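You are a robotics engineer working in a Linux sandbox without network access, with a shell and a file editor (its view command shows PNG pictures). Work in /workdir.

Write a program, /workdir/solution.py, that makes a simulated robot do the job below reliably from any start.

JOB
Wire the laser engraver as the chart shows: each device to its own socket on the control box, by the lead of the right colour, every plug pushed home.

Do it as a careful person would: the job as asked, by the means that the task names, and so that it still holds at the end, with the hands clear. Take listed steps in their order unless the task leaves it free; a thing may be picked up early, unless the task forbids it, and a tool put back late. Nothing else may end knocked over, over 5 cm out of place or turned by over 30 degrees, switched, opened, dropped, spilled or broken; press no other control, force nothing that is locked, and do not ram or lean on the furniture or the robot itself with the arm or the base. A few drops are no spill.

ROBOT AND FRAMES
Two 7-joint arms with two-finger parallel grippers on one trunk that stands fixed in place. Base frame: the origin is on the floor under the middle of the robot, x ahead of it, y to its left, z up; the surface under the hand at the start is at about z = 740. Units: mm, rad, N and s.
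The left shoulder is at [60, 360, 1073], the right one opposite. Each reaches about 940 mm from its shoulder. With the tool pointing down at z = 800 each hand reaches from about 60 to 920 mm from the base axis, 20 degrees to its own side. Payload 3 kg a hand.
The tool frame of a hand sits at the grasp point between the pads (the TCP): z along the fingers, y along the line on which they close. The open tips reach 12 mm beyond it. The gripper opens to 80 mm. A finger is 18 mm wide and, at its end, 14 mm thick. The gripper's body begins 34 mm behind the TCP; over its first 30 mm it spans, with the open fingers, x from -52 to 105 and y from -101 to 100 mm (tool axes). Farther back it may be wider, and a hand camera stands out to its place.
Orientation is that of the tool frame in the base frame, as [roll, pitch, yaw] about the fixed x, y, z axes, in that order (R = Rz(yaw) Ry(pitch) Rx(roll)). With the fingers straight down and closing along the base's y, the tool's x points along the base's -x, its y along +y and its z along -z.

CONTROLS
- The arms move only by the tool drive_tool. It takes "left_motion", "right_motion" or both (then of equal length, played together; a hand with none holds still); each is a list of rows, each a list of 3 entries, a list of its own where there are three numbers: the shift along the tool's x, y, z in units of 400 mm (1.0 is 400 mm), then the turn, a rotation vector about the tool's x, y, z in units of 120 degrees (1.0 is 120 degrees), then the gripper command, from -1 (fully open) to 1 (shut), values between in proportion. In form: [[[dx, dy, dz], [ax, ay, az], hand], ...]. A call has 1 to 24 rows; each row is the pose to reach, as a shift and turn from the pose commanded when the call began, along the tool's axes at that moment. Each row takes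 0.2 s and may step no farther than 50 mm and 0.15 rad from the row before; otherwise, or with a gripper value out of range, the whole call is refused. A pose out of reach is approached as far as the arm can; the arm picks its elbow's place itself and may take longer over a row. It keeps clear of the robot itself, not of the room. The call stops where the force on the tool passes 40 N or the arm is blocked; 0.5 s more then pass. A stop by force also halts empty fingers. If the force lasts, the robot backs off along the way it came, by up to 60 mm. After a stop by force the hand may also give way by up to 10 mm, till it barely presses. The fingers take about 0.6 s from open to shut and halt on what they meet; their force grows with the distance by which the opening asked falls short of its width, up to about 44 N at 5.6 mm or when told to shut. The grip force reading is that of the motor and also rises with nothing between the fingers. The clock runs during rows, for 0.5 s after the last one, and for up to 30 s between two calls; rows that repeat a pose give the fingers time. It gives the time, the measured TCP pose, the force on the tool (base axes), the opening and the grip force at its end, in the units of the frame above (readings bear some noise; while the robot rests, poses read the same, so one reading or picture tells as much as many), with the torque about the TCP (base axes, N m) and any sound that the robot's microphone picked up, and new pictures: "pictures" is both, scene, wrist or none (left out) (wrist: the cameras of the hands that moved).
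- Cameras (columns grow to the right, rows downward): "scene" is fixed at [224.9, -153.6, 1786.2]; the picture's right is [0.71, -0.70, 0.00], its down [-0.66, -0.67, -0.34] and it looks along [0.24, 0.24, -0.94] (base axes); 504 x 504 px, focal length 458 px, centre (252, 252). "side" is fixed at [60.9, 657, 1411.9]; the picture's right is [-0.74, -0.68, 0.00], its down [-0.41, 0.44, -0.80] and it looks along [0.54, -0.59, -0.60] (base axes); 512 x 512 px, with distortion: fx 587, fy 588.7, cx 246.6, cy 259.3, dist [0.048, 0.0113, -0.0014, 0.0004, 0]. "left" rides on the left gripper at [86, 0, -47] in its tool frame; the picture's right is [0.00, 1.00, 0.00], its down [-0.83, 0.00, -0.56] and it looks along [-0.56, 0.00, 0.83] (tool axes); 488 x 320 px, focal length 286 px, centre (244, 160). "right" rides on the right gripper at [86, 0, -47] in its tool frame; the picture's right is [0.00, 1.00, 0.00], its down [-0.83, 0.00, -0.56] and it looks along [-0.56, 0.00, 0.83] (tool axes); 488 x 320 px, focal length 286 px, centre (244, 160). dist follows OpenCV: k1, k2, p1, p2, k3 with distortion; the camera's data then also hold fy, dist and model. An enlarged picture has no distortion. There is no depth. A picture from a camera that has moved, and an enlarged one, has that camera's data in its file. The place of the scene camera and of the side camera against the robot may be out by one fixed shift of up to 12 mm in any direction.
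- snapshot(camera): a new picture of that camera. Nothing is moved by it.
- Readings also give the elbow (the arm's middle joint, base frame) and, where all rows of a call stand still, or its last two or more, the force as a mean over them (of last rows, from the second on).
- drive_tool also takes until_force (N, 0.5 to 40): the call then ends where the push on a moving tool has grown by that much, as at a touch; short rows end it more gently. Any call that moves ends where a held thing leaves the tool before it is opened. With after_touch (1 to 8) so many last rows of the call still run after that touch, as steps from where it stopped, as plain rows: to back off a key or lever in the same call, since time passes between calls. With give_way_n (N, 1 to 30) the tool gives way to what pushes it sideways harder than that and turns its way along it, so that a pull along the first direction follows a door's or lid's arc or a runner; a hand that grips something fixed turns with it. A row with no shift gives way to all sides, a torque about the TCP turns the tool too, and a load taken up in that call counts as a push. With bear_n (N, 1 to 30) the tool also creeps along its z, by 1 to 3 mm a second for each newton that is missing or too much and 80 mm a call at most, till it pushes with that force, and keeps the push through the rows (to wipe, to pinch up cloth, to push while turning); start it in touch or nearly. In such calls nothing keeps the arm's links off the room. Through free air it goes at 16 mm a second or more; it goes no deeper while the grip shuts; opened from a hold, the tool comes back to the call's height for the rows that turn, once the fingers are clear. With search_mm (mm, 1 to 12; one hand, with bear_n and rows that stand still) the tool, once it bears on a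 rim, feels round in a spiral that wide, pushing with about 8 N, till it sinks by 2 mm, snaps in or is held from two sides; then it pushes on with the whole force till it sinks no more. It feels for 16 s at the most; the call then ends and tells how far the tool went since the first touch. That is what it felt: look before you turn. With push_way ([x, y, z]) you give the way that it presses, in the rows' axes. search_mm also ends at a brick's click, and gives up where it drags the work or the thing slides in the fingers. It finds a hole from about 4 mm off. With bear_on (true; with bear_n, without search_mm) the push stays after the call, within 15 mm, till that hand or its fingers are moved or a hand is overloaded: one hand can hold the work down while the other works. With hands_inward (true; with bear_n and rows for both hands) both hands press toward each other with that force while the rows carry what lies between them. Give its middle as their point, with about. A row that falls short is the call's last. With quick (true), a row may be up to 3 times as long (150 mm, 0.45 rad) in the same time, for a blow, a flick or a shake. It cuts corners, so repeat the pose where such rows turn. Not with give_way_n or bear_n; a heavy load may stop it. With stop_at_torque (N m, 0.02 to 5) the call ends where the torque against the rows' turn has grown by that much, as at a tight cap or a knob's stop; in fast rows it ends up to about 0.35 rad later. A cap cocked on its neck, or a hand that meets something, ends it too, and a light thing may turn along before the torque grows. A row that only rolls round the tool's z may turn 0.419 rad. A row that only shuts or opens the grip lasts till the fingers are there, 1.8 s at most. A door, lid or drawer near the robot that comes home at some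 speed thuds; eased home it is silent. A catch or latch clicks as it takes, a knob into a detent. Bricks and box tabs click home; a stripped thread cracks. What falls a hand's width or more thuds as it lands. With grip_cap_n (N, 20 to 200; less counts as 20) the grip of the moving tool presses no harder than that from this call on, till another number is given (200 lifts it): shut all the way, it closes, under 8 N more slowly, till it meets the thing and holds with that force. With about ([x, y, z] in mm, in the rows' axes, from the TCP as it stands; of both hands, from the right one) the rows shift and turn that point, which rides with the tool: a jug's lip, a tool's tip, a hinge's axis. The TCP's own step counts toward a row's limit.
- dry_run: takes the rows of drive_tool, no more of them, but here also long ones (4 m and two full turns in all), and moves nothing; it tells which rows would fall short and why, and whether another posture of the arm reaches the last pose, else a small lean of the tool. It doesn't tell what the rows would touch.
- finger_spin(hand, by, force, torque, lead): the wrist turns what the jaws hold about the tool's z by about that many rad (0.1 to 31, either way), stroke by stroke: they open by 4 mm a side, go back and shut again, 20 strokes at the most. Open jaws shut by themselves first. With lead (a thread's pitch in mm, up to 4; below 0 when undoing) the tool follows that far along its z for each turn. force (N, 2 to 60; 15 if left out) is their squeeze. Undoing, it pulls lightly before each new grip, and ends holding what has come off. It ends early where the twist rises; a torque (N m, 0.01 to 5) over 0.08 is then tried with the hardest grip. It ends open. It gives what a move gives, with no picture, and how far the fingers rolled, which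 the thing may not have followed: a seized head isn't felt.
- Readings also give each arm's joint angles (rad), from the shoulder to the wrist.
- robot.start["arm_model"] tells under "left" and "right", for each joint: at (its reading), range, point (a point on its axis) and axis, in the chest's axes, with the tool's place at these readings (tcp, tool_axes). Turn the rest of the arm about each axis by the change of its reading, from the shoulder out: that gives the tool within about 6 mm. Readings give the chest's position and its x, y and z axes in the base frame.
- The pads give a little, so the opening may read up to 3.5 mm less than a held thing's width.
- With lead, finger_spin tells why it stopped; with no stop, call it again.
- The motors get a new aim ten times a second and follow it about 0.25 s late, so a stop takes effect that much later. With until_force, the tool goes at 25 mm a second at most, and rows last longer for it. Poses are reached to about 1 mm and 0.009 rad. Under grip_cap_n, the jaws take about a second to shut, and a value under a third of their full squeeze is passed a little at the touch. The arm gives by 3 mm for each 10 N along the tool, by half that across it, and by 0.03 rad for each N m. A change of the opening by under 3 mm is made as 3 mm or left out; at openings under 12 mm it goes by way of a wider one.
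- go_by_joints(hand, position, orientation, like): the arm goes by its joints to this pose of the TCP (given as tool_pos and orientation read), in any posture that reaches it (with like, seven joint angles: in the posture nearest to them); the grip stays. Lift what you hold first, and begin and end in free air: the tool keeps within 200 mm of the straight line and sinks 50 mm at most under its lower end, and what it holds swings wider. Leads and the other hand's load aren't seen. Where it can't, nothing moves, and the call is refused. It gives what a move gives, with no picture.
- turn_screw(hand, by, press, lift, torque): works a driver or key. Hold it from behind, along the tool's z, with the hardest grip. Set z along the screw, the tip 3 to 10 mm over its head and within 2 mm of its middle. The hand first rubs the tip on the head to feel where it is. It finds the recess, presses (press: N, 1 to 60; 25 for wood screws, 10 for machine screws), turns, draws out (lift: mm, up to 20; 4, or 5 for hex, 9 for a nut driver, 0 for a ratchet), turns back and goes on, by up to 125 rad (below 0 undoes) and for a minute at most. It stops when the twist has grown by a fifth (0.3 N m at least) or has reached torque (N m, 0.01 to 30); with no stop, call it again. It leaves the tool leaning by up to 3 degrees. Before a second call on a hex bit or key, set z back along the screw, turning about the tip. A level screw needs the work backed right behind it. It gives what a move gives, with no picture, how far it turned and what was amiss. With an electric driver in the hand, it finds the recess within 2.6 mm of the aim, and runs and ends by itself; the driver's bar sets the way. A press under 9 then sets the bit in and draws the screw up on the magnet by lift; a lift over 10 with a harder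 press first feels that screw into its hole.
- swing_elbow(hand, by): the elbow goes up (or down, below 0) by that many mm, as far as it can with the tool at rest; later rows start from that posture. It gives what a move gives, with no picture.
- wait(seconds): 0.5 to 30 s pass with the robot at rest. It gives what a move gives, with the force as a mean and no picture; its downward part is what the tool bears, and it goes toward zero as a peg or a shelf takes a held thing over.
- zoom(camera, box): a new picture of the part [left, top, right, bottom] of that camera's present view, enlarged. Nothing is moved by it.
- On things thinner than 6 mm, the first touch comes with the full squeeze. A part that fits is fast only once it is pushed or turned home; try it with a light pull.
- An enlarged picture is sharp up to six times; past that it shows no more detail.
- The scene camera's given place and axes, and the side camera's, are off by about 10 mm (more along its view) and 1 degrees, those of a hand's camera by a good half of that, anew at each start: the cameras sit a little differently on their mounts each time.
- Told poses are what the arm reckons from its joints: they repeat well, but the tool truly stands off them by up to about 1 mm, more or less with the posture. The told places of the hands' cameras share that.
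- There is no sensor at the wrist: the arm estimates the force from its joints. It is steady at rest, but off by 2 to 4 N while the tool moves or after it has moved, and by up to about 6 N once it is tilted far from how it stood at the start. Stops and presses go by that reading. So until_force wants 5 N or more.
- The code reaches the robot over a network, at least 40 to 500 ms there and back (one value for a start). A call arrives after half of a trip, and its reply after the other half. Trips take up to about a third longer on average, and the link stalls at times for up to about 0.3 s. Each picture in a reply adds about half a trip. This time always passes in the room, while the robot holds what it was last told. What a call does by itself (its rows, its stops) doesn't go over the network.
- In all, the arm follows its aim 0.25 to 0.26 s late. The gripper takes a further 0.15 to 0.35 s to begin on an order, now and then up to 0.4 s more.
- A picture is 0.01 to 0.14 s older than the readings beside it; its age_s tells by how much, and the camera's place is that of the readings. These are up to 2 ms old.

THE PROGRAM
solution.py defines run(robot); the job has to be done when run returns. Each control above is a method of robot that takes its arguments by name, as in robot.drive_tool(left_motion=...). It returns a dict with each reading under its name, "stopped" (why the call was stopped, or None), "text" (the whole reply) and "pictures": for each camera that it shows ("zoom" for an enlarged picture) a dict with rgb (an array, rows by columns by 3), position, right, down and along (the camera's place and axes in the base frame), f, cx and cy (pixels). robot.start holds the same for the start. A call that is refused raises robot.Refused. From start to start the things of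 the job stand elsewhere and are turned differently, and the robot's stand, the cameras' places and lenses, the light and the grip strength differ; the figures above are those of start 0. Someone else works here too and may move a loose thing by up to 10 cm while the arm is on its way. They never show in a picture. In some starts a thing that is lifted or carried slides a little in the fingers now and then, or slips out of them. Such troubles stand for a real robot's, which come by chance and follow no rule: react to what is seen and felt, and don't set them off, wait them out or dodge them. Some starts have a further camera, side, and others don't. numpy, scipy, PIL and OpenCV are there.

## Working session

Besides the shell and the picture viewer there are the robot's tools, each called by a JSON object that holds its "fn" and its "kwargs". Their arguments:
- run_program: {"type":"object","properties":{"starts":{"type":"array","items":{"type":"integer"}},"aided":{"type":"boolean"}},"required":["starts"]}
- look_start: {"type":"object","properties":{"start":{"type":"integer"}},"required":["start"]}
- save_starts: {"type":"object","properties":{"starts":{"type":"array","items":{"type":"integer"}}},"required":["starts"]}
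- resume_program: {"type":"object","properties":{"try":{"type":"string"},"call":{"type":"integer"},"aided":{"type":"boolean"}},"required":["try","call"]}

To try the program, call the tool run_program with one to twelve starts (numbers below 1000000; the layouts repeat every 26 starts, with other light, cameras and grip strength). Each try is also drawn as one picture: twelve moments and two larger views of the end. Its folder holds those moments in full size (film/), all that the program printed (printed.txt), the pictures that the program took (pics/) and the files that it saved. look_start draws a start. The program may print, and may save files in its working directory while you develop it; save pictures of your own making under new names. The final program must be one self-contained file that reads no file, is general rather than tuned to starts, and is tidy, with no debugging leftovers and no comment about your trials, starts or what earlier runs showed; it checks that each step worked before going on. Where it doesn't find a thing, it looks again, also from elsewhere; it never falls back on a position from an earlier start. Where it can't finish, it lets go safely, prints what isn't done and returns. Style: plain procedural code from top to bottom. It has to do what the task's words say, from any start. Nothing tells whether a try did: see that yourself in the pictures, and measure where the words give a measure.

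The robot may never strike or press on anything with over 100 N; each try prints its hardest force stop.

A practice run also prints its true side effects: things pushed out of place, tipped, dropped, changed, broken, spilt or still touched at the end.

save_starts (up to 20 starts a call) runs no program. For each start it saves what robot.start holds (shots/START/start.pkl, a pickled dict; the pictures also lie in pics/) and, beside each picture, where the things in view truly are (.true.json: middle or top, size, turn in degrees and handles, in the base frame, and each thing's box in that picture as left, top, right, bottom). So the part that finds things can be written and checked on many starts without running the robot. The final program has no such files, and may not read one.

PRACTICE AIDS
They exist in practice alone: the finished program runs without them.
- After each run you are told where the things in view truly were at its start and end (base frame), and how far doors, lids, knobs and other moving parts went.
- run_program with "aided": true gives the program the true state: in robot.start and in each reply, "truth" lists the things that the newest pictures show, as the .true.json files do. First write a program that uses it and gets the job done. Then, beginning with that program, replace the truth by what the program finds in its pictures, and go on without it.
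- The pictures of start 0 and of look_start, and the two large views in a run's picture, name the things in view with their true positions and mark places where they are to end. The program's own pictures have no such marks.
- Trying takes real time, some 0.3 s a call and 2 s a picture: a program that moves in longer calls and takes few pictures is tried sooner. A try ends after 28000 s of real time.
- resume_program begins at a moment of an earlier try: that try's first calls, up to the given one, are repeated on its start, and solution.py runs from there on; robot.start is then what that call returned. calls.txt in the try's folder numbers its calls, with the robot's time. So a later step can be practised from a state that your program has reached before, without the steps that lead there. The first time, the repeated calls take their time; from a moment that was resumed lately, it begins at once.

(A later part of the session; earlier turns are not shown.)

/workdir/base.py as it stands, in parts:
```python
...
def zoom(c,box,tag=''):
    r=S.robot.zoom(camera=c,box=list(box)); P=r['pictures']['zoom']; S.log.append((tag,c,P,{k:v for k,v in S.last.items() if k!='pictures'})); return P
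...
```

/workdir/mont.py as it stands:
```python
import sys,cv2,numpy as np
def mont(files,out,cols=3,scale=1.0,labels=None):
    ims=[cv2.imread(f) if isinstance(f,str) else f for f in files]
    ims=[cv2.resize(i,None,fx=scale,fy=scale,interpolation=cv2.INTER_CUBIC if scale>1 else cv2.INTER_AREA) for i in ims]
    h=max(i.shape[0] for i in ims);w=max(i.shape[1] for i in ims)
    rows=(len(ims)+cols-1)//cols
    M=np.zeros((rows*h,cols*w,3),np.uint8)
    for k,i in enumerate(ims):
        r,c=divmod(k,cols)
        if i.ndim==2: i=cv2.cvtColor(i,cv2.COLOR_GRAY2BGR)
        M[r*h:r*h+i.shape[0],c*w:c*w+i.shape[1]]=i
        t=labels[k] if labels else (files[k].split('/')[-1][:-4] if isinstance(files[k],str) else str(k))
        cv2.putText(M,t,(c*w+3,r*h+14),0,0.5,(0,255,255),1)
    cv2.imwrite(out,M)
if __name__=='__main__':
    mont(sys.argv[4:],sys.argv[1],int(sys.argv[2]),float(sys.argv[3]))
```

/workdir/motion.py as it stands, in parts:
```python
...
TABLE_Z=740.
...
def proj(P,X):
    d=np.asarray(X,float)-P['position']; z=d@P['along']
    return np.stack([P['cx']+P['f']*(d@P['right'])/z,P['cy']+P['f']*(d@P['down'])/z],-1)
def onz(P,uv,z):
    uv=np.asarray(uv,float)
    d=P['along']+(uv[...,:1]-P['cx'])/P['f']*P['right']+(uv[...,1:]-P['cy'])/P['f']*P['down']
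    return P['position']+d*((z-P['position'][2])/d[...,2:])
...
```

View /workdir/v/a.png

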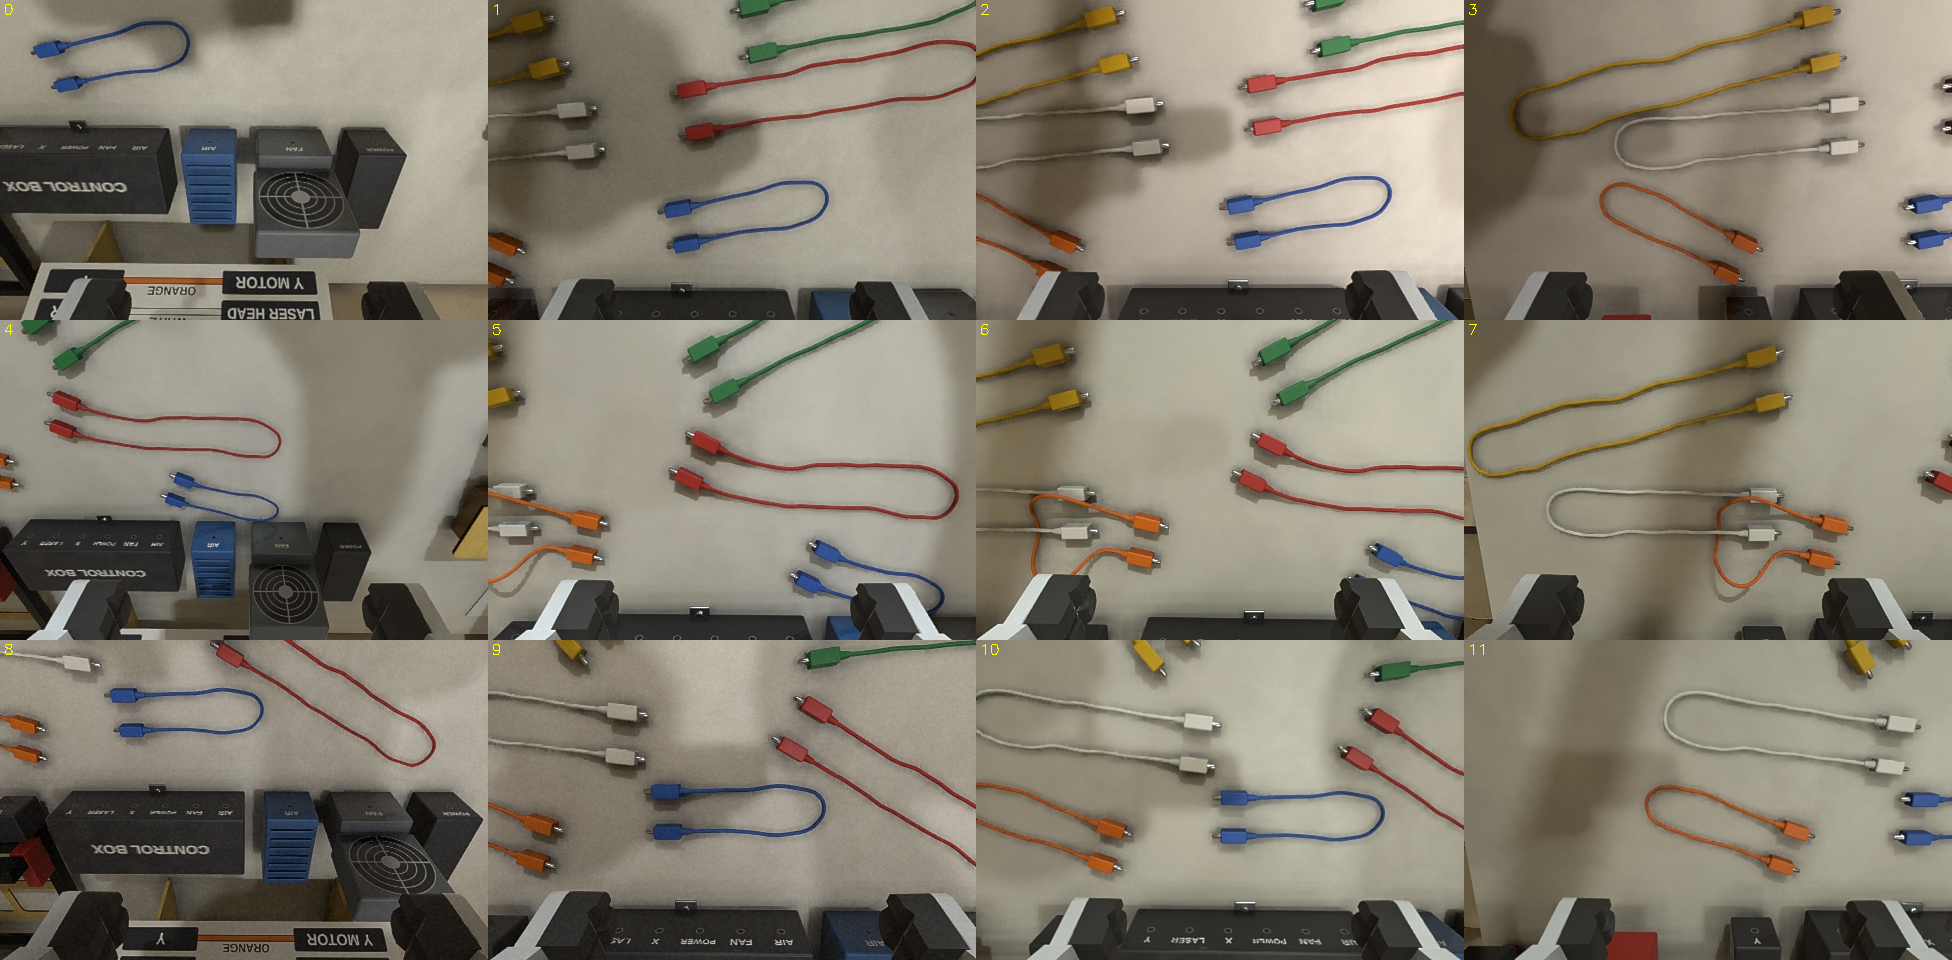

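View /workdir/v/b.png

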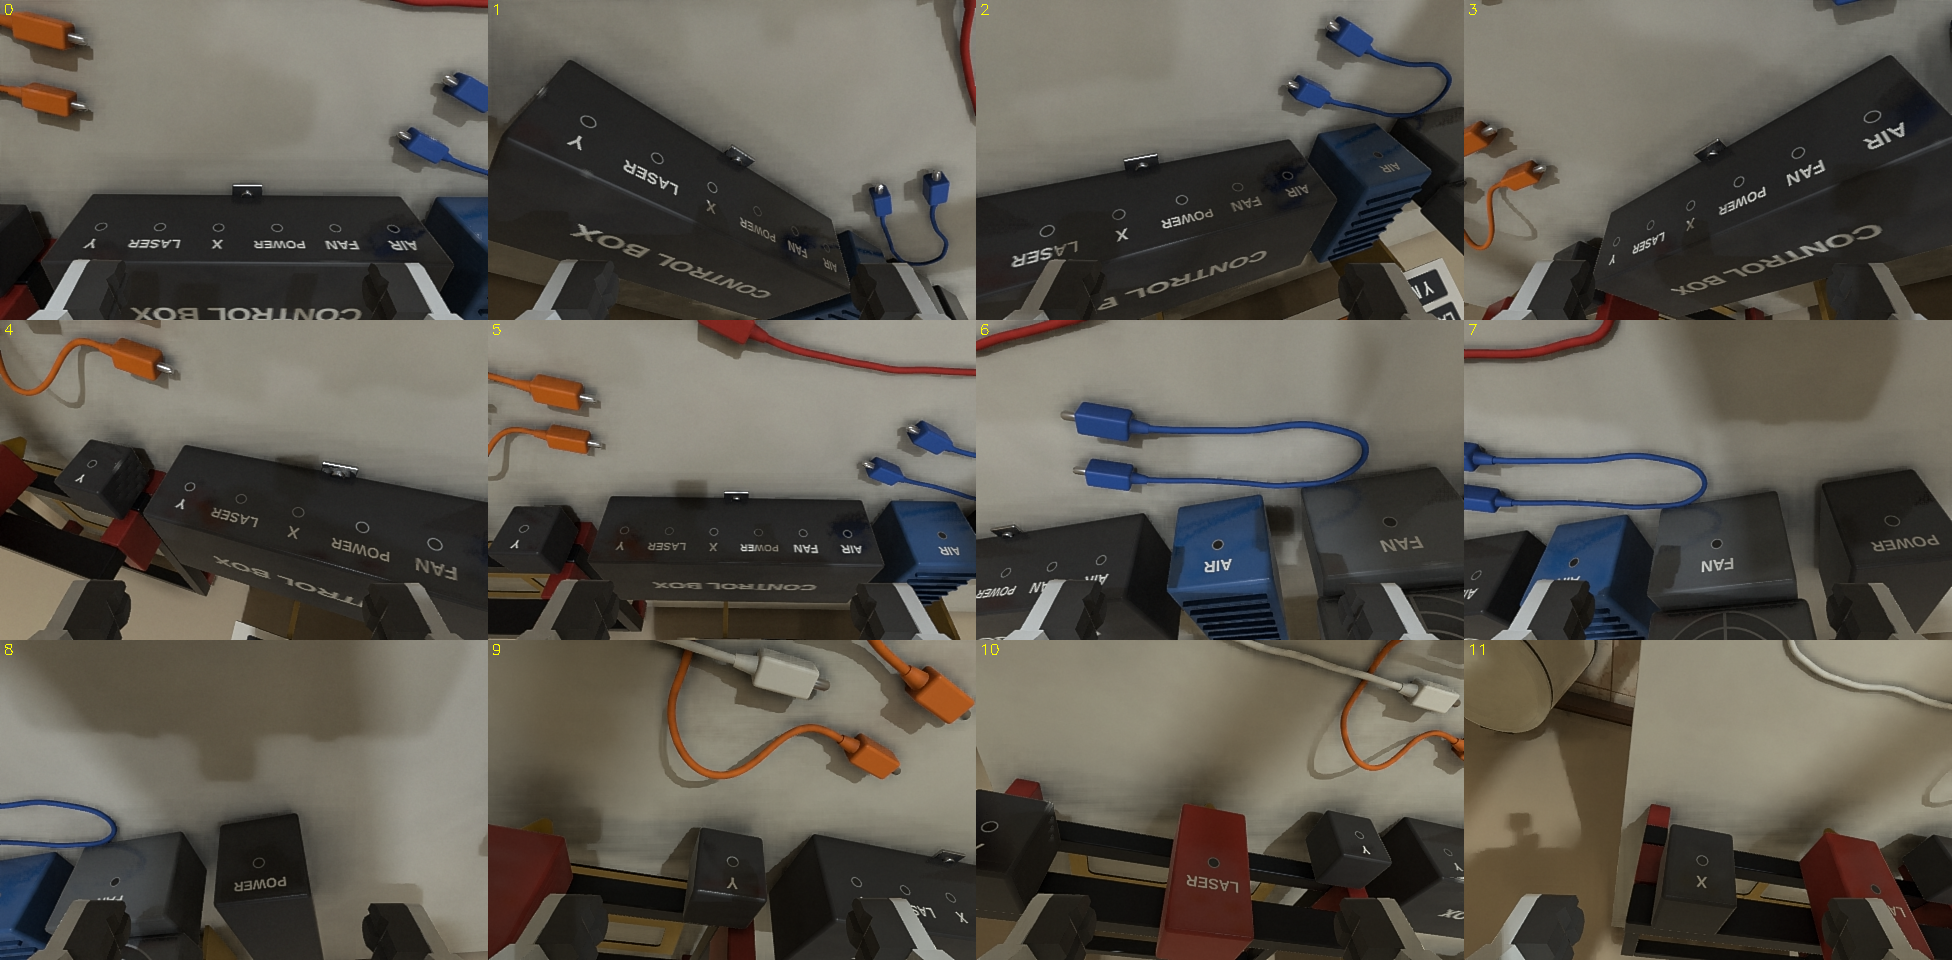

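```bash
cd /workdir; cat > rings.py <<'E'
from motion import *
from scipy import ndimage
def sample(P,X,img=None):
    uv=(proj(P,X)-.5).astype(np.float32)
    img=P['rgb'].astype(np.float32) if img is None else img
    return cv2.remap(img,uv[...,0],uv[...,1],cv2.INTER_CUBIC,borderMode=cv2.BORDER_REPLICATE),(uv>2).all(-1)&(uv[...,0]<img.shape[1]-3)&(uv[...,1]<img.shape[0]-3)
def face_image(P,x,y0,y1,z0,z1,k=3):
    ys,zs=np.meshgrid(np.arange(y0,y1,1/k),np.arange(z0,z1,1/k))
    X=np.stack([np.full_like(ys,x),ys,zs],-1)
    im,ok=sample(P,X); return im,ok,X
E
python3 - <<'E'
from rings import *
from mont import mont
ims=[]
for s,fx,y in ((0,614,10),(13,765,8),(19,700,128)):
    L=pickle.load(open(f'runs/009_start{s}/log.pkl','rb'))
    for t,h,P,_ in [l for l in L if l[0]=='box'][:6]:
        im,ok,X=face_image(P,fx,y-130,y+130,760,810)
        ims.append(np.clip(im[::-1,::-1,::-1]*1.8,0,255).astype(np.uint8))
mont(ims,'v/a.png',2,1)
E
```

```text
(no output)
```

View /workdir/v/a.png

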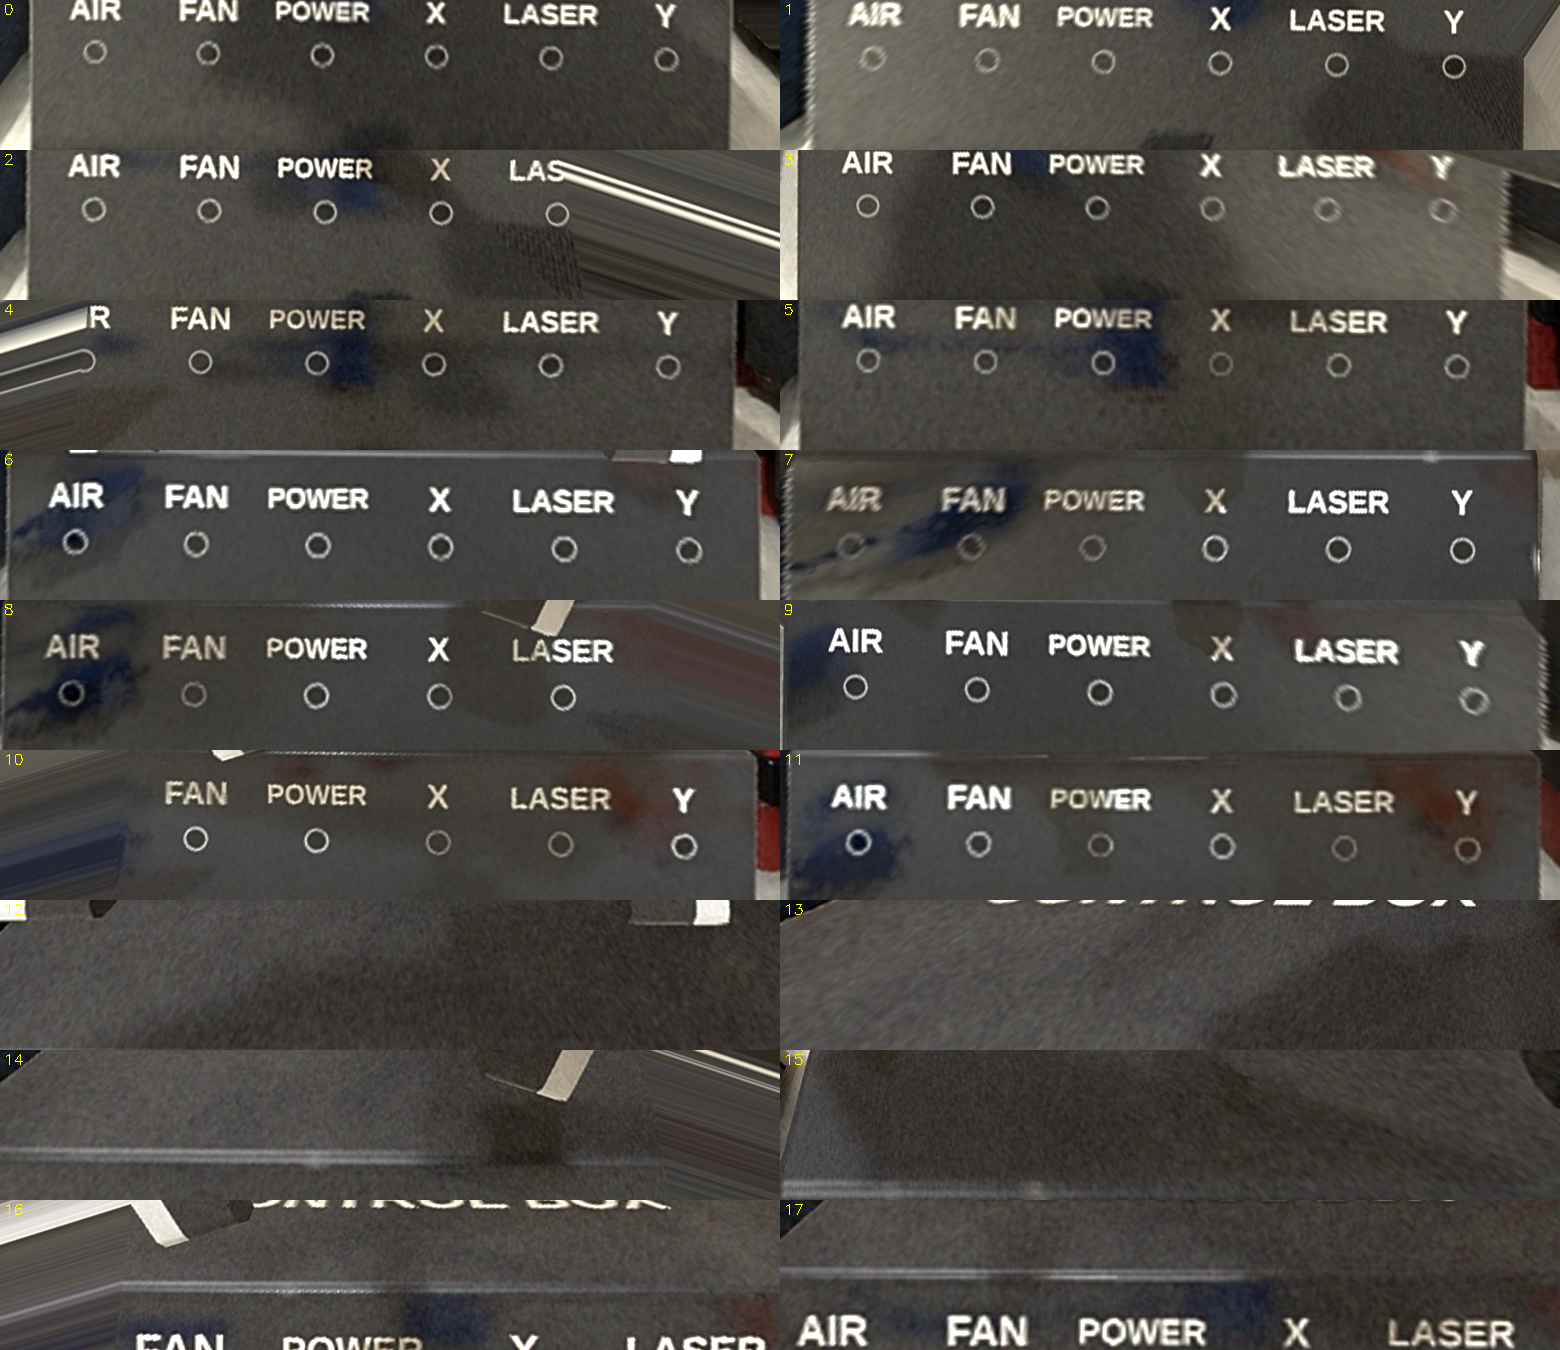

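```bash
cd /workdir; cat >> rings.py <<'E'
def find_rings(P,x,y0,y1,z0,z1,thr=0.5):
    k=3
    im,ok,X=face_image(P,x,y0,y1,z0,z1,k)
    g=np.ascontiguousarray(im.min(-1)*.5+im.mean(-1)*.5)
    r=np.hypot(*np.mgrid[-20:21,-20:21])/k
    score=None
    for hole in (0,.6):
        t=(np.exp(-(r-3.6)**2/(2*.5**2))-hole/(1+np.exp((r-3.4)*4))).astype(np.float32)
        c=cv2.matchTemplate(cv2.copyMakeBorder(g,20,20,20,20,cv2.BORDER_REPLICATE),t,cv2.TM_CCOEFF_NORMED)
        score=c if score is None else np.maximum(score,c)
    score[~ndimage.minimum_filter(ok,25)]=0
    out=[]
    for i,j in np.argwhere((score==ndimage.maximum_filter(score,21))&(score>thr)):
        if min(i,j)<1 or i>=len(score)-1 or j>=score.shape[1]-1: continue
        a=score[i-1:i+2,j]; b=score[i,j-1:j+2]
        d=[0,(b[0]-b[2])/(2*(b[0]-2*b[1]+b[2])),(a[0]-a[2])/(2*(a[0]-2*a[1]+a[2]))]
        out.append((X[i,j]+np.array(d)/k,score[i,j]))
    return out
def white_balanced(P):
    im=P['rgb'].astype(np.float32)+2
    px=im[::3,::3].reshape(-1,3)
    px=px[(px.min(1)>.6*px.max(1))&(px.max(1)<252)]
    px=px[px.sum(1)>=np.median(px.sum(1))]
    return im/np.median(px,0)
def find_pump(P):
    im=cv2.GaussianBlur(white_balanced(P),(0,0),1)
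    m=(im[...,2]>1.45*im[...,0]).astype(np.uint8)
    for op,n in ((cv2.MORPH_OPEN,3),(cv2.MORPH_CLOSE,7),(cv2.MORPH_OPEN,21)):
        m=cv2.morphologyEx(m,op,np.ones((n,n)))
    n,lab,st,_=cv2.connectedComponentsWithStats(m)
    if n<2: return None
    v,u=np.nonzero(lab==1+st[1:,4].argmax())
    X=onz(P,np.c_[u,v]+.5,TABLE_Z)
    x=X[:,0].min(); y=X[X[:,0]<x+15,1]
    return np.array([x,(y.min()+y.max())/2]),y.max()-y.min()
E
python3 - <<'E'
from rings import *
np.set_printoptions(precision=1,suppress=True,linewidth=200)
for s,fx,y in ((0,614,10),(13,765,8),(19,650,128)):
    L=pickle.load(open(f'runs/009_start{s}/log.pkl','rb'))
    print(find_pump(L[0][2]))
    for t,h,P,_ in [l for l in L if l[0] in('box','dev')][::2]:
        print(s,t,h,' '.join(f'({p[1]-y:.0f},{p[2]:.0f} {c:.2f})' for p,c in sorted(find_rings(P,fx,y-500,y+450,755,860,.42),key=lambda a:-a[0][1])))
for i in range(26):
    d=pickle.load(open(f'/workdir/shots/{i}/start.pkl','rb')); print(i,find_pump(d['pictures']['left']),end='; ')
E
```

```text
(array([626.1, 195.4]), np.float64(69.34880800800417))
0 box left (101,843 0.48) (98,793 0.84) (94,807 0.46) (66,806 0.46) (60,792 0.84) (55,852 0.47) (45,852 0.49) (28,852 0.54) (22,791 0.89) (21,852 0.55) (15,852 0.50) (4,851 0.55) (-16,791 0.89) (-19,851 0.43) (-43,806 0.53) (-54,790 0.90) (-56,840 0.44) (-92,790 0.90)
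0 box left (180,791 0.87) (176,805 0.45) (99,790 0.93) (95,804 0.45) (66,804 0.47) (60,790 0.92) (28,839 0.44) (21,789 0.89) (21,839 0.44) (3,841 0.45) (-17,789 0.89) (-44,804 0.54)
0 box left (69,804 0.45) (63,789 0.87) (24,789 0.92) (-15,788 0.89) (-42,803 0.49) (-54,788 0.89) (-61,802 0.44) (-93,787 0.92) (-181,787 0.89) (-239,760 0.43)
0 dev left (295,804 0.44) (290,790 0.79) (189,789 0.88) (106,788 0.88) (103,803 0.45) (74,802 0.48) (67,788 0.86) (67,803 0.43)
0 dev left (396,790 0.82) (333,821 0.44) (300,803 0.45) (295,789 0.79) (193,788 0.89) (190,803 0.46)
0 dev left (399,789 0.75) (377,823 0.48) (351,821 0.45) (303,802 0.46) (297,788 0.81)
0 box right (109,835 0.48) (101,786 0.93) (98,802 0.43) (68,801 0.47) (62,786 0.91) (57,850 0.53) (45,850 0.61) (28,850 0.53) (22,786 0.93) (21,850 0.53) (15,850 0.52) (4,850 0.66) (-8,851 0.43) (-18,786 0.93) (-20,850 0.46) (-46,802 0.53) (-58,787 0.92) (-63,836 0.49) (-65,801 0.49) (-98,787 0.93)
0 box right (185,784 0.94) (181,799 0.45) (100,784 0.94) (96,799 0.43) (66,799 0.48) (60,784 0.94) (26,837 0.45) (19,784 0.92) (19,837 0.44) (12,837 0.43) (0,839 0.43) (-21,784 0.93) (-29,823 0.44) (-49,800 0.54)
0 box right (69,798 0.47) (63,783 0.92) (22,783 0.94) (-18,783 0.95) (-46,799 0.49) (-59,783 0.93) (-66,798 0.48) (-99,783 0.94) (-136,827 0.47) (-191,783 0.90)
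0 dev right (-20,785 0.93) (-48,800 0.51) (-60,785 0.88) (-68,800 0.48) (-100,785 0.95) (-190,785 0.93)
0 dev right (-100,785 0.88) (-189,785 0.90) (-287,820 0.46) (-287,850 0.46) (-303,850 0.52) (-315,835 0.93) (-323,850 0.49) (-344,820 0.45)
0 dev right (-302,850 0.50) (-314,834 0.93) (-322,850 0.54) (-445,834 0.94)
(array([760. , 191.6]), np.float64(66.67235080070535))
13 box left (105,779 0.90) (103,813 0.46) (101,795 0.45) (70,794 0.47) (64,778 0.94) (24,778 0.94) (-17,778 0.91) (-46,793 0.51) (-58,777 0.93) (-66,793 0.49) (-99,810 0.43) (-100,776 0.91)
13 box left (192,779 0.82) (188,795 0.45) (106,779 0.89) (102,794 0.43) (71,794 0.45) (65,778 0.93) (63,795 0.42) (25,830 0.42) (24,778 0.93) (-17,778 0.89) (-54,803 0.43) (-58,777 0.92) (-66,793 0.50)
13 box left (70,795 0.46) (65,780 0.92) (55,811 0.49) (24,780 0.93) (-16,779 0.92) (-45,794 0.51) (-57,778 0.93) (-65,794 0.49) (-98,778 0.95) (-111,850 0.43) (-192,776 0.90)
13 dev left (300,795 0.46) (294,780 0.90) (232,795 0.43) (187,779 0.97) (184,794 0.43) (99,777 0.93) (58,777 0.92) (16,776 0.91)
13 dev left (400,781 0.83) (378,820 0.42) (299,794 0.45) (293,779 0.93) (191,788 0.46) (185,777 0.93) (96,776 0.90)
13 dev left (398,779 0.93) (292,788 0.42) (290,777 0.89)
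13 box right (105,779 0.91) (100,795 0.43) (100,812 0.44) (70,794 0.47) (64,779 0.92) (62,795 0.42) (22,778 0.92) (-19,778 0.94) (-48,793 0.51) (-61,777 0.91) (-68,793 0.50) (-102,776 0.89)
13 box right (192,779 0.90) (187,795 0.44) (104,778 0.90) (100,794 0.44) (69,793 0.47) (63,778 0.92) (23,830 0.48) (22,777 0.93) (16,830 0.44) (-20,777 0.88) (-48,792 0.46) (-61,776 0.90) (-69,792 0.46)
13 box right (64,780 0.89) (53,809 0.46) (23,779 0.86) (-18,779 0.89) (-47,794 0.51) (-59,778 0.91) (-67,794 0.48) (-93,829 0.42) (-101,778 0.92) (-115,776 0.45) (-116,799 0.42) (-146,821 0.47) (-193,777 0.90) (-226,820 0.48)
13 dev right (-15,781 0.92) (-44,796 0.50) (-56,780 0.93) (-88,761 0.43) (-96,780 0.94) (-189,779 0.84) (-283,819 0.42)
13 dev right (-94,780 0.87) (-185,779 0.89) (-286,842 0.42) (-302,845 0.50) (-314,829 0.92) (-322,844 0.50) (-448,827 0.75)
13 dev right (-299,846 0.53) (-311,830 0.88) (-375,843 0.44) (-418,843 0.45) (-444,829 0.88)
(array([661.7, 306.2]), np.float64(67.08071636742261))
19 box left (86,790 0.87) (82,805 0.43) (79,854 0.44) (52,804 0.47) (46,789 0.88) (7,789 0.92) (-33,789 0.91) (-61,804 0.54) (-73,789 0.91) (-80,804 0.49) (-113,788 0.86)
19 box left (171,786 0.74) (166,801 0.44) (85,785 0.91) (51,800 0.47) (45,784 0.91) (9,842 0.47) (4,784 0.91) (3,842 0.48) (-4,842 0.43) (-14,842 0.44) (-36,784 0.88)
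19 box left (55,794 0.46) (49,779 0.85) (8,779 0.84) (-32,779 0.91) (-60,795 0.52) (-72,779 0.89) (-79,794 0.45) (-112,779 0.89) (-201,779 0.90)
19 dev left (285,800 0.45) (279,785 0.73) (175,785 0.89) (91,785 0.90) (88,800 0.43)
19 dev left (384,785 0.83) (319,817 0.48) (286,800 0.46) (280,785 0.88) (176,785 0.81) (173,800 0.44)
19 dev left (385,785 0.90) (288,799 0.48) (281,785 0.75)
19 box right (74,804 0.54) (42,804 0.50) (8,803 0.56) (-26,803 0.58) (-49,817 0.57) (-59,803 0.57) (-93,802 0.62)
19 box right (151,799 0.65) (129,847 0.42) (78,798 0.62) (43,798 0.63) (8,797 0.62) (-26,797 0.61) (-51,811 0.52)
19 box right (43,791 0.56) (8,791 0.59) (-27,791 0.63) (-52,804 0.55) (-62,790 0.65) (-97,790 0.63) (-176,789 0.69)
19 dev right (-81,807 0.56) (-90,793 0.67) (-112,825 0.42) (-125,793 0.68) (-190,828 0.43) (-190,846 0.43) (-204,792 0.67)
19 dev right (-218,799 0.75) (-303,836 0.44) (-318,856 0.52) (-328,842 0.71)
19 dev right (-328,856 0.43) (-334,857 0.55) (-344,843 0.74) (-434,835 0.42) (-458,841 0.64)
0 (array([634.7, 198.6]), np.float64(77.56660408454479)); 1 (array([777.5, 291.5]), np.float64(64.90214940788303)); 2 (array([722.4, 244.7]), np.float64(66.62244294391473)); 3 (array([774. , 247.3]), np.float64(66.61852550868662)); 4 (array([670.2, 296.6]), np.float64(65.80881740146981)); 5 (array([734. , 146.4]), np.float64(69.73555361532242)); 6 (array([660. , 244.4]), np.float64(65.65877496185027)); 7 (array([767.3, 195. ]), np.float64(63.00167153925693)); 8 (array([717.8, 292.4]), np.float64(67.42664632635956)); 9 (array([713. , 138.8]), np.float64(68.46706912030783)); 10 (array([767. , 231.6]), np.float64(62.94527863749721)); 11 (array([721.8, 343.8]), np.float64(65.38189089133806)); 12 (array([716.3, 342.8]), np.float64(64.4965128472358)); 13 (array([759.7, 187.9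]), np.float64(66.49246848555683)); 14 (array([715. , 283.6]), np.float64(63.98802877355513)); 15 (array([721.9, 144.5]), np.float64(68.20291064745652)); 16 (array([710.3, 244.4]), np.float64(67.62868178195157)); 17 (array([757.6, 307.5]), np.float64(63.42431038121367)); 18 (array([759.8, 292. ]), np.float64(62.211416649299224)); 19 (array([667. , 288.8]), np.float64(69.84279619565999)); 20 (array([718.3, 245.2]), np.float64(64.69854585402732)); 21 (array([712.5, 233.4]), np.float64(68.73625804008938)); 22 (array([767.9, 197.3]), np.float64(64.41671551176387)); 23 (array([620.3, 195.3]), np.float64(69.97068744463803)); 24 (array([786.2, 294.1]), np.float64(65.83636102340887)); 25 (array([774.3, 285.1]), np.float64(64.7661806008764)); 
```

```bash
cd /workdir; cat >> rings.py <<'E'
from scipy.optimize import least_squares
def corrected(P,mount):
    A=np.column_stack([P['right'],P['down'],P['along']])
    U,_,V=np.linalg.svd(A); A=U@V
    B=A@Rotation.from_rotvec(mount[3:],degrees=True).as_matrix()
    return dict(P,position=P['position']+A@mount[:3],right=B[:,0],down=B[:,1],along=B[:,2])
E
cat > t_ba.py <<'E'
from rings import *
import sys
np.set_printoptions(precision=1,suppress=True,linewidth=200)
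REL=np.array([[0,y,z] for y,z in ((100,0),(60,0),(20,0),(-20,0),(-60,0),(-100,0),(187,0),(292,0),(397,0),(-190,0),(-315,50),(-445,50))],float)
for s,fx,y in ((0,614,10),(13,764,10),(19,664,110)):
  L=pickle.load(open(f'runs/009_start{s}/log.pkl','rb'))
  for hand in ('left','right'):
    V=[l[2] for l in L if l[0] in('box','dev') and l[1]==hand]
    X=REL+[fx,y,781]; m=np.zeros(6)
    for it in range(3):
        obs=[]
        for k,P in enumerate(V):
            Q=corrected(P,m)
            for p,c in find_rings(Q,fx,y-500,y+450,755,860,.62):
                d=np.linalg.norm(X-p,axis=1)
                if d.min()<20: obs.append((k,d.argmin(),proj(Q,p)))
        def res(v):
            Qs=[corrected(P,v[:6]) for P in V]; Y=v[6:].reshape(-1,3)
            return np.r_[np.concatenate([proj(Qs[k],Y[j])-uv for k,j,uv in obs]),v[:3]/30,v[3:6]/3,(Y-REL-[fx,y,781]).ravel()/100]
        r=least_squares(res,np.r_[m,X.ravel()],loss='soft_l1'); m=r.x[:6]; X=r.x[6:].reshape(-1,3)
    print(s,hand,len(obs),'rms',r.fun[:2*len(obs)].std().round(2),'mount',m[:3],(m[3:]*10).round()/10)
    seen=sorted({j for _,j,_ in obs}); print((X-[fx,y,781])[seen].T)
E
python3 t_ba.py
```

```text
0 left 53 rms 0.38 mount [-0.6 -5.2  0.9] [ 0.1 -0.2 -0.5]
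[[   1.3    1.1    0.8    1.     1.     1.     1.9    1.9    1.7    1.4]
 [ 101.3   61.5   21.5  -18.3  -58.3  -98.4  186.3  291.4  396.7 -189. ]
 [   0.3    0.4    0.6    0.5    0.4    0.2   -0.     0.     0.1    0.1]]
0 right 53 rms 0.46 mount [-0.9 -1.   5.2] [ 0.   0.2 -0. ]
[[   1.1    1.5    1.6    2.1    2.3    2.3    1.1    2.1    1.7    2.1]
 [ 100.2   60.5   20.7  -19.3  -59.2  -99.3  185.  -189.4 -314.2 -444.2]
 [   1.     0.5    0.3   -0.1   -0.2   -0.2    0.4   -0.1   50.2   49.9]]
13 left 58 rms 0.27 mount [-2.8 -0.9  1.5] [-0.7  0.5 -0.7]
[[  -0.7   -0.9   -0.9   -0.5   -0.4   -0.4   -0.9   -0.7   -0.9    0.7]
 [ 100.7   60.8   20.7  -19.3  -59.2  -99.3  185.7  290.6  395.7 -190.1]
 [  -0.2   -0.     0.1   -0.2   -0.3   -0.2    0.    -0.1    0.1   -0.8]]
13 right 55 rms 0.26 mount [0.7 2.5 4. ] [-0.1 -0.2 -0.6]
[[   1.3    1.     1.     1.     1.1    1.1    0.2    1.1    0.8    1.2]
 [ 100.1   60.    19.9  -20.1  -60.1 -100.1  184.2 -190.1 -315.3 -445.1]
 [  -0.6   -0.3   -0.3   -0.3   -0.4   -0.2    0.2   -0.2   49.9   49.4]]
19 left 49 rms 0.18 mount [-4.8  8.4 12.4] [ 0.4 -0.2 -0.2]
[[  -1.1   -1.    -1.    -0.8   -0.7   -0.9   -1.2   -1.3   -1.    -1.1]
 [  99.4   59.4   19.3  -20.8  -60.9 -100.7  184.2  289.1  394.  -190.4]
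 [  -0.5   -0.7   -0.7   -0.8   -0.9   -0.7   -0.4   -0.3   -0.6   -0.5]]
19 right 52 rms 0.2 mount [-7.7 -0.4 -1.8] [-0.   0.  -0.4]
[[   0.4    0.4    0.4    0.5    0.4    0.3    0.1    0.3   -0.    -0.2]
 [ 100.1   60.1   20.1  -20.   -59.9  -99.9  184.8 -189.8 -314.9 -444.7]
 [  -0.6   -0.4   -0.5   -0.5   -0.3   -0.4   -0.2   -0.4   49.7   49.7]]
```

```bash
mkdir -p /workdir/src; cd /workdir/src; cat > a_head.py <<'E'
"""Wire the laser engraver: six leads, twelve plugs, each pushed home in its socket.

The hand cameras find the sockets (and are calibrated on them), then the plugs.
Each plug is gripped from above by its sides, felt into its socket and checked.
Lengths are in mm, angles in degrees, forces in N, all in the base frame.
"""
from types import SimpleNamespace

import cv2
import numpy as np
from scipy import ndimage
from scipy.optimize import least_squares, minimize
from scipy.spatial.transform import Rotation

# The chart: the colour of the lead for each label.
CHART = {"AIR": "blue", "FAN": "green", "POWER": "red",
         "X": "yellow", "LASER": "white", "Y": "orange"}
# The control box's sockets from left to right, and the devices from the box outward.
BOX_LABELS = ("AIR", "FAN", "POWER", "X", "LASER", "Y")
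DEVICE_LABELS = {"left": ("AIR", "FAN", "POWER"), "right": ("Y", "LASER", "X")}
SIDE = {"left": 1, "right": -1}
HUES = {"red": 0, "orange": 21, "yellow": 42, "green": 135, "blue": 218}

TABLE_Z = 740.0
SOCKET_PITCH = 40.0
RING_RADIUS = 3.6
PLUG_HALF = np.array([14.0, 7.0, 7.0])      # the plug's body; its pin points along +x
PIN_LENGTH = 10.0
CAMERA_IN_TOOL = np.array([86.0, 0.0, -47.0])
FINGERS_DOWN = np.diag([-1.0, 1.0, -1.0])


E
cat > b_motion.py <<'E'
# ---------------------------------------------------------------- moving

def turned(yaw, tilt=0.0, roll=0.0):
    """Axes with x heading along yaw and raised by tilt."""
    return Rotation.from_euler("ZYX", [yaw, -tilt, roll], degrees=True).as_matrix()


def tool_axes(angles):
    """The tool's axes: fingers down, the camera behind them and looking along yaw."""
    return turned(*angles) @ FINGERS_DOWN


def heading(yaw):
    return turned(yaw)[:, 0]


def tool_pose(s, hand):
    """The measured TCP and its yaw (not wrapped), tilt and roll."""
    axes = Rotation.from_euler("xyz", s.now[hand + "_orientation"]).as_matrix()
    yaw, pitch, roll = Rotation.from_matrix(axes @ FINGERS_DOWN).as_euler("ZYX", degrees=True)
    yaw = s.yaw[hand] + (yaw - s.yaw[hand] + 180) % 360 - 180
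    return np.array(s.now[hand + "_tool_pos"], float), np.array([yaw, -pitch, roll])


def drive(s, hand, rows, **options):
    s.now = s.robot.drive_tool(**{hand + "_motion": rows}, **options)


def move(s, hand, position, angles=None, step=40.0, **options):
    """Drive the TCP along a straight line. Tells whether it got there."""
    position = np.asarray(position, float)
    goal = tool_pose(s, hand)[1] if angles is None else np.array([*angles, 0.0][:3], float)
    for _ in range(5):
        here, now = tool_pose(s, hand)
        axes = tool_axes(now)
        count = int(max(np.linalg.norm(position - here) / step, np.abs(goal - now).sum() / 8)) + 1
        parts = np.arange(1, min(count, 24) + 1) / count
        rows = []
        for part in parts:
            turn = Rotation.from_matrix(axes.T @ tool_axes(now + (goal - now) * part))
            rows.append([(axes.T @ (position - here) * part / 400).tolist(),
                         (turn.as_rotvec(degrees=True) / 120).tolist(), s.grip[hand]])
        drive(s, hand, rows, **options)
        s.yaw[hand] = now[0] + (goal[0] - now[0]) * parts[-1] / 2
        s.yaw[hand] = tool_pose(s, hand)[1][0]
        if count <= 24 or s.now["stopped"]:
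            break
    here, now = tool_pose(s, hand)
    arrived = np.linalg.norm(position - here) < 4 and np.abs(goal - now).max() < 3
    if not arrived: dbg(s, 'MISS', hand, position, goal, here - position, now - goal, s.now['stopped'], np.round(s.now[hand + '_joint angles'], 2).tolist())  #DBG
    return arrived


def hold_still(s, hand, rows=3, **options):
    drive(s, hand, [[[0, 0, 0], [0, 0, 0], s.grip[hand]]] * rows, **options)


def set_gap(s, hand, gap, wait=True):
    """Ask for this opening; without wait the fingers go there during the next move."""
    s.grip[hand] = 1 - gap / 40
    if wait:
        hold_still(s, hand)


def park(s, hand):
    move(s, hand, [420, 480 * SIDE[hand], 1050], (0, 0))


E
cat > c_camera.py <<'E'
# ---------------------------------------------------------------- cameras

def corrected(picture, mount):
    """The picture with its camera shifted (mount[:3]) and turned (mount[3:]) on its mount."""
    u, _, v = np.linalg.svd(np.column_stack([picture[k] for k in ("right", "down", "along")]))
    axes = u @ v @ Rotation.from_rotvec(mount[3:], degrees=True).as_matrix()
    return dict(picture, position=np.asarray(picture["position"]) + u @ v @ mount[:3],
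                right=axes[:, 0], down=axes[:, 1], along=axes[:, 2])


def snapshot(s, hand):
    return s.robot.snapshot(camera=hand)["pictures"][hand]


def project(view, points):
    """Picture coordinates (column, row) of points."""
    d = np.asarray(points, float) - view["position"]
    scale = view["f"] / np.maximum(d @ view["along"], 1.0)
    return np.stack([view["cx"] + scale * (d @ view["right"]),
                     view["cy"] + scale * (d @ view["down"])], -1)


def on_level(view, pixels, z):
    """The points at height z that these pixels show."""
    rays = (view["along"] + (pixels[..., :1] - view["cx"]) / view["f"] * view["right"]
            + (pixels[..., 1:] - view["cy"]) / view["f"] * view["down"])
    return view["position"] + rays * (z - view["position"][2]) / rays[..., 2:]


def sample(view, image, points, outside=0.0):
    """The values of a one-channel image where it shows these points."""
    pixels = project(view, points) - 0.5
    return ndimage.map_coordinates(image, [pixels[..., 1], pixels[..., 0]], order=1, cval=outside)


def place_camera(s, hand, place, angles):
    return move(s, hand, np.asarray(place) - tool_axes(angles) @ CAMERA_IN_TOOL, angles)


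def face_toward(s, hand, point, yaw=0, tilt=10, roll=0, elevation=35, distance=190):
    """Bring the camera before a point on the devices' fronts."""
    place = point - distance * turned(yaw, -elevation)[:, 0]
    return place_camera(s, hand, place, (yaw, tilt, roll))


def balanced(picture):
    """The picture's colours in proportion to those of the light table top."""
    image = picture["rgb"].astype(np.float32) + 2
    pixels = image[::3, ::3].reshape(-1, 3)
    pale = pixels[(pixels.min(1) > 0.55 * pixels.max(1)) & (pixels.max(1) < 255)]
    if len(pale) > 100:
        pixels = pale
    return image / np.median(pixels[pixels.sum(1) >= np.median(pixels.sum(1))], 0)


E
cat > d_sockets.py <<'E'
# ---------------------------------------------------------------- sockets

def find_pump(picture):
    """The middle of the foot of the blue pump's front, or None."""
    image = cv2.GaussianBlur(balanced(picture), (0, 0), 1)
    blue = (image[..., 2] > 1.45 * image[..., 0]).astype(np.uint8)
    for operation, size in ((cv2.MORPH_OPEN, 3), (cv2.MORPH_CLOSE, 7), (cv2.MORPH_OPEN, 21)):
        blue = cv2.morphologyEx(blue, operation, np.ones((size, size)))
    count, labels, stats, _ = cv2.connectedComponentsWithStats(blue)
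    if count < 2:
        return None
    pixels = np.argwhere(labels == 1 + stats[1:, cv2.CC_STAT_AREA].argmax())[:, ::-1] + 0.5
    points = on_level(picture, pixels, TABLE_Z)
    front = points[:, 0].min()
    across = points[points[:, 0] < front + 15, 1]
    return np.array([front, (across.min() + across.max()) / 2, TABLE_Z])


def find_rings(view, front, least=0.68):
    """The centres of the sockets' rims, taken to lie in the upright plane x = front."""
    per_mm = 3
    middle = view["position"][1] + (front - view["position"][0]) * view["along"][1] / view["along"][0]
    y, z = np.meshgrid(middle + np.arange(-220, 220, 1 / per_mm),
                       TABLE_Z + np.arange(10, 125, 1 / per_mm))
    points = np.stack([np.full_like(y, front), y, z], -1)
    colours = view["rgb"].astype(np.float32)
    flat = sample(view, (colours.min(-1) + colours.mean(-1)) / 2, points, outside=-1)
    radius = np.hypot(*np.mgrid[-20:21, -20:21]) / per_mm
    rim = np.exp(-2 * (radius - RING_RADIUS) ** 2)
    hole = 1 / (1 + np.exp(4 * (radius - RING_RADIUS + 0.2)))
    score = np.maximum(*[cv2.matchTemplate(flat, (rim - dark * hole).astype(np.float32),
                                           cv2.TM_CCOEFF_NORMED) for dark in (0, 0.6)])
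    score[ndimage.minimum_filter(flat, 31)[20:-20, 20:-20] < 0] = 0
    peaks = (score == ndimage.maximum_filter(score, 21)) & (score > least)
    rings = []
    for i, j in np.argwhere(peaks[1:-1, 1:-1]) + 1:
        shift = [(a - c) / (2 * (a - 2 * b + c) - 1e-9)
                 for a, b, c in (score[i, j - 1:j + 2], score[i - 1:i + 2, j])]
        rings.append(points[i + 20, j + 20] + np.array([0, *shift]) / per_mm)
    return np.array(sorted(rings, key=lambda ring: -ring[1])).reshape(-1, 3)


def find_box(view, front):
    """The control box's six evenly spaced sockets from left to right, or None."""
    for offset in (0, -15, 15, -30, 30):
        rings = find_rings(view, front + offset)
        for first in rings:
            row = rings[(abs(rings[:, 2] - first[2]) < 8) & (rings[:, 1] <= first[1])][:6]
            steps = np.linalg.norm(np.diff(row, axis=0), axis=1)
            if len(row) == 6 and np.ptp(steps) < 4 and abs(steps.mean() - SOCKET_PITCH) < 8:
                return view["position"] + (row - view["position"]) * SOCKET_PITCH / steps.mean()
    return None


def adjust(pictures, sightings, mount, sockets):
    """Fit the camera's mount and the sockets' places to all sightings of their rims."""
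    def misfit(values):
        views = [corrected(picture, values[:6]) for picture in pictures]
        places = values[6:].reshape(-1, 3)
        seen = [project(views[k], places[n]) - pixel for k, n, pixel in sightings]
        pitch = np.linalg.norm(np.diff(places[:6], axis=0), axis=1) - SOCKET_PITCH
        return np.concatenate([*seen, pitch, values[:3] / 20, values[3:6] / 2,
                               (places[:, 0] - places[:6, 0].mean()) / 3])

    values = least_squares(misfit, np.r_[mount, sockets.ravel()], loss="soft_l1", ftol=1e-4).x
    return values[:6], values[6:].reshape(-1, 3)


def map_sockets(s, hand, guess):
    """Calibrate this hand's camera on the control box and find the sockets on its side."""
    side = SIDE[hand]
    for shift, distance in ((0, 230), (0, 200), (60, 250), (-60, 250), (140, 250), (-140, 250)):
        face_toward(s, hand, guess + [0, shift, 0], tilt=15, distance=distance)
        pictures = [snapshot(s, hand)]
        sockets = find_box(pictures[0], guess[0])
        if sockets is not None:
            break
    else:
        return False
    mount = np.zeros(6)
    sightings = [(0, n, project(pictures[0], place)) for n, place in enumerate(sockets)]

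    def look(point, **how):
        nonlocal mount, sockets
        face_toward(s, hand, point, **how)
        pictures.append(snapshot(s, hand))
        view = corrected(pictures[-1], mount)
        for ring in find_rings(view, sockets[:6, 0].mean()):
            apart = np.linalg.norm(sockets - ring, axis=1)
            if apart.min() > 35 and side * (ring[1] - sockets[:6, 1].mean()) > 3 * SOCKET_PITCH:
                sockets = np.vstack([sockets, ring])
                apart = np.append(apart, 0)
            if apart.min() < 12:
                sightings.append((len(pictures) - 1, apart.argmin(), project(view, ring)))
        mount, sockets = adjust(pictures, sightings, mount, sockets)

    for yaw, tilt, roll, elevation in ((0, -5, 0, 48), (20, 10, 20, 38), (40, 10, 0, 38),
                                       (-15, 22, -20, 30), (-40, 10, 0, 38)):
        look(sockets[:6].mean(0), yaw=yaw, tilt=tilt, roll=roll, elevation=elevation)
    middle = sockets[:6].mean(0)
    for distance, elevation in ((210, 38), (190, 44), (240, 34)):
        for n, out in enumerate(range(170, 480, 60)):
            look(middle + [0, side * out, 20], yaw=12 * (-1) ** n,
                 distance=distance, elevation=elevation)
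        times = np.bincount([n for _, n, _ in sightings])
        devices = sorted(sockets[6:][times[6:] >= 2], key=lambda place: side * place[1])
        if len(devices) == len(DEVICE_LABELS[hand]):
            break
    else:
        return False
    s.mount[hand] = mount
    s.box = sockets[:6].mean(0)
    s.front = s.box[0]
    for label, place in zip(DEVICE_LABELS[hand], devices):
        for name, at in ((label + " on the control box", sockets[BOX_LABELS.index(label)]),
                         (label + " on the device", place)):
            s.sockets.append(SimpleNamespace(name=name, label=label, place=at, hand=hand,
                                             colour=CHART[label], filled=False))
    dbg(s, 'mount', hand, mount, times, sockets)  #DBG
    return True


def map_installation(s):
    for hand in SIDE:
        set_gap(s, hand, 0, wait=False)
        park(s, hand)
    for x, y, z in ((520, 240, 1050), (440, 340, 1080), (560, 80, 1080), (600, 420, 1080)):
        move(s, "left", [x, y, z], (0, 0))
        pump = find_pump(snapshot(s, "left"))
        if pump is not None and map_sockets(s, "left", pump + [0, -4.5 * SOCKET_PITCH, 40]):
            break
    else:
        return False
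    rise(s, "left")
    park(s, "left")
    found = map_sockets(s, "right", s.box)
    rise(s, "right")
    return found


def rise(s, hand):
    here, _ = tool_pose(s, hand)
    move(s, hand, [here[0] - 30, here[1], 980])


E
cat > z_debug.py <<'E'
import pickle
def dbg(s, *a):
    with np.printoptions(precision=1, suppress=True, linewidth=250):
        line = f"[{s.now['clock']:.0f} #{s.robot.n}] " + ' '.join(f'{x:.2f}' if isinstance(x, (float, np.floating)) else str(x) for x in a)
    open('debug.txt', 'a').write(line + '\n')
class Tap:
    def __init__(self, robot):
        self.r = robot; self.start = robot.start; self.Refused = robot.Refused; self.n = 0; self.log = []; self.tag = ''
    def __getattr__(self, name):
        f = getattr(self.r, name)
        def call(**kw):
            out = f(**kw); self.n += 1
            if name in ('snapshot', 'zoom'):
                P = list(out['pictures'].values())[0]
                self.log.append(dict(n=self.n, tag=self.tag, hand=kw['camera'], P=P, truth=out.get('truth'), state={k: v for k, v in out.items() if k not in ('pictures', 'text', 'truth')}))
            return out
        return call
def save(s):
    pickle.dump(dict(log=s.robot.log, s={k: v for k, v in vars(s).items() if k not in ('robot', 'now')}), open('log.pkl', 'wb'))
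E
cat > ../collect.py <<'E'
def run(robot):
    s = SimpleNamespace(robot=Tap(robot), now=robot.start, yaw=dict(left=0., right=0.), grip=dict(left=-1., right=-1.), mount={}, sockets=[])
    ok = map_installation(s)
    for hand in ('right', 'left'):
        sg = SIDE[hand]
        s.robot.tag = 'survey'
        truth = {}
        for D, dy in ((300, 60), (170, 60), (170, 230)):
            place_camera(s, hand, [s.front - D, s.box[1] + sg * dy, 1030], (0, -22))
            r = s.robot.snapshot(camera=hand)
            for t in (r.get('truth') or []):
                if t['name'] == 'white plug': truth[tuple(t['centre'])] = t
        if hand == 'right':
            for c in truth:
                s.robot.tag = 'close'
                place_camera(s, hand, [c[0] - 40, c[1], 1030], (0, -22))
                s.robot.zoom(camera=hand, box=[163, 83, 325, 189])
            for c in list(truth)[:1]:
                s.robot.tag = 'hover'
                move(s, hand, [c[0], c[1] - 8, 960], (90, 12))
                if s.front - c[0] > 125:
                    move(s, hand, [c[0], c[1] - 8, 815], (90, 12))
                    snapshot(s, hand)
                move(s, hand, [c[0], c[1] - 8, 960], (90, 12))
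        park(s, hand)
    save(s)
E
cd ..; cat src/[a-d]_*.py src/z_debug.py collect.py > solution.py
```

```text
(no output)
```

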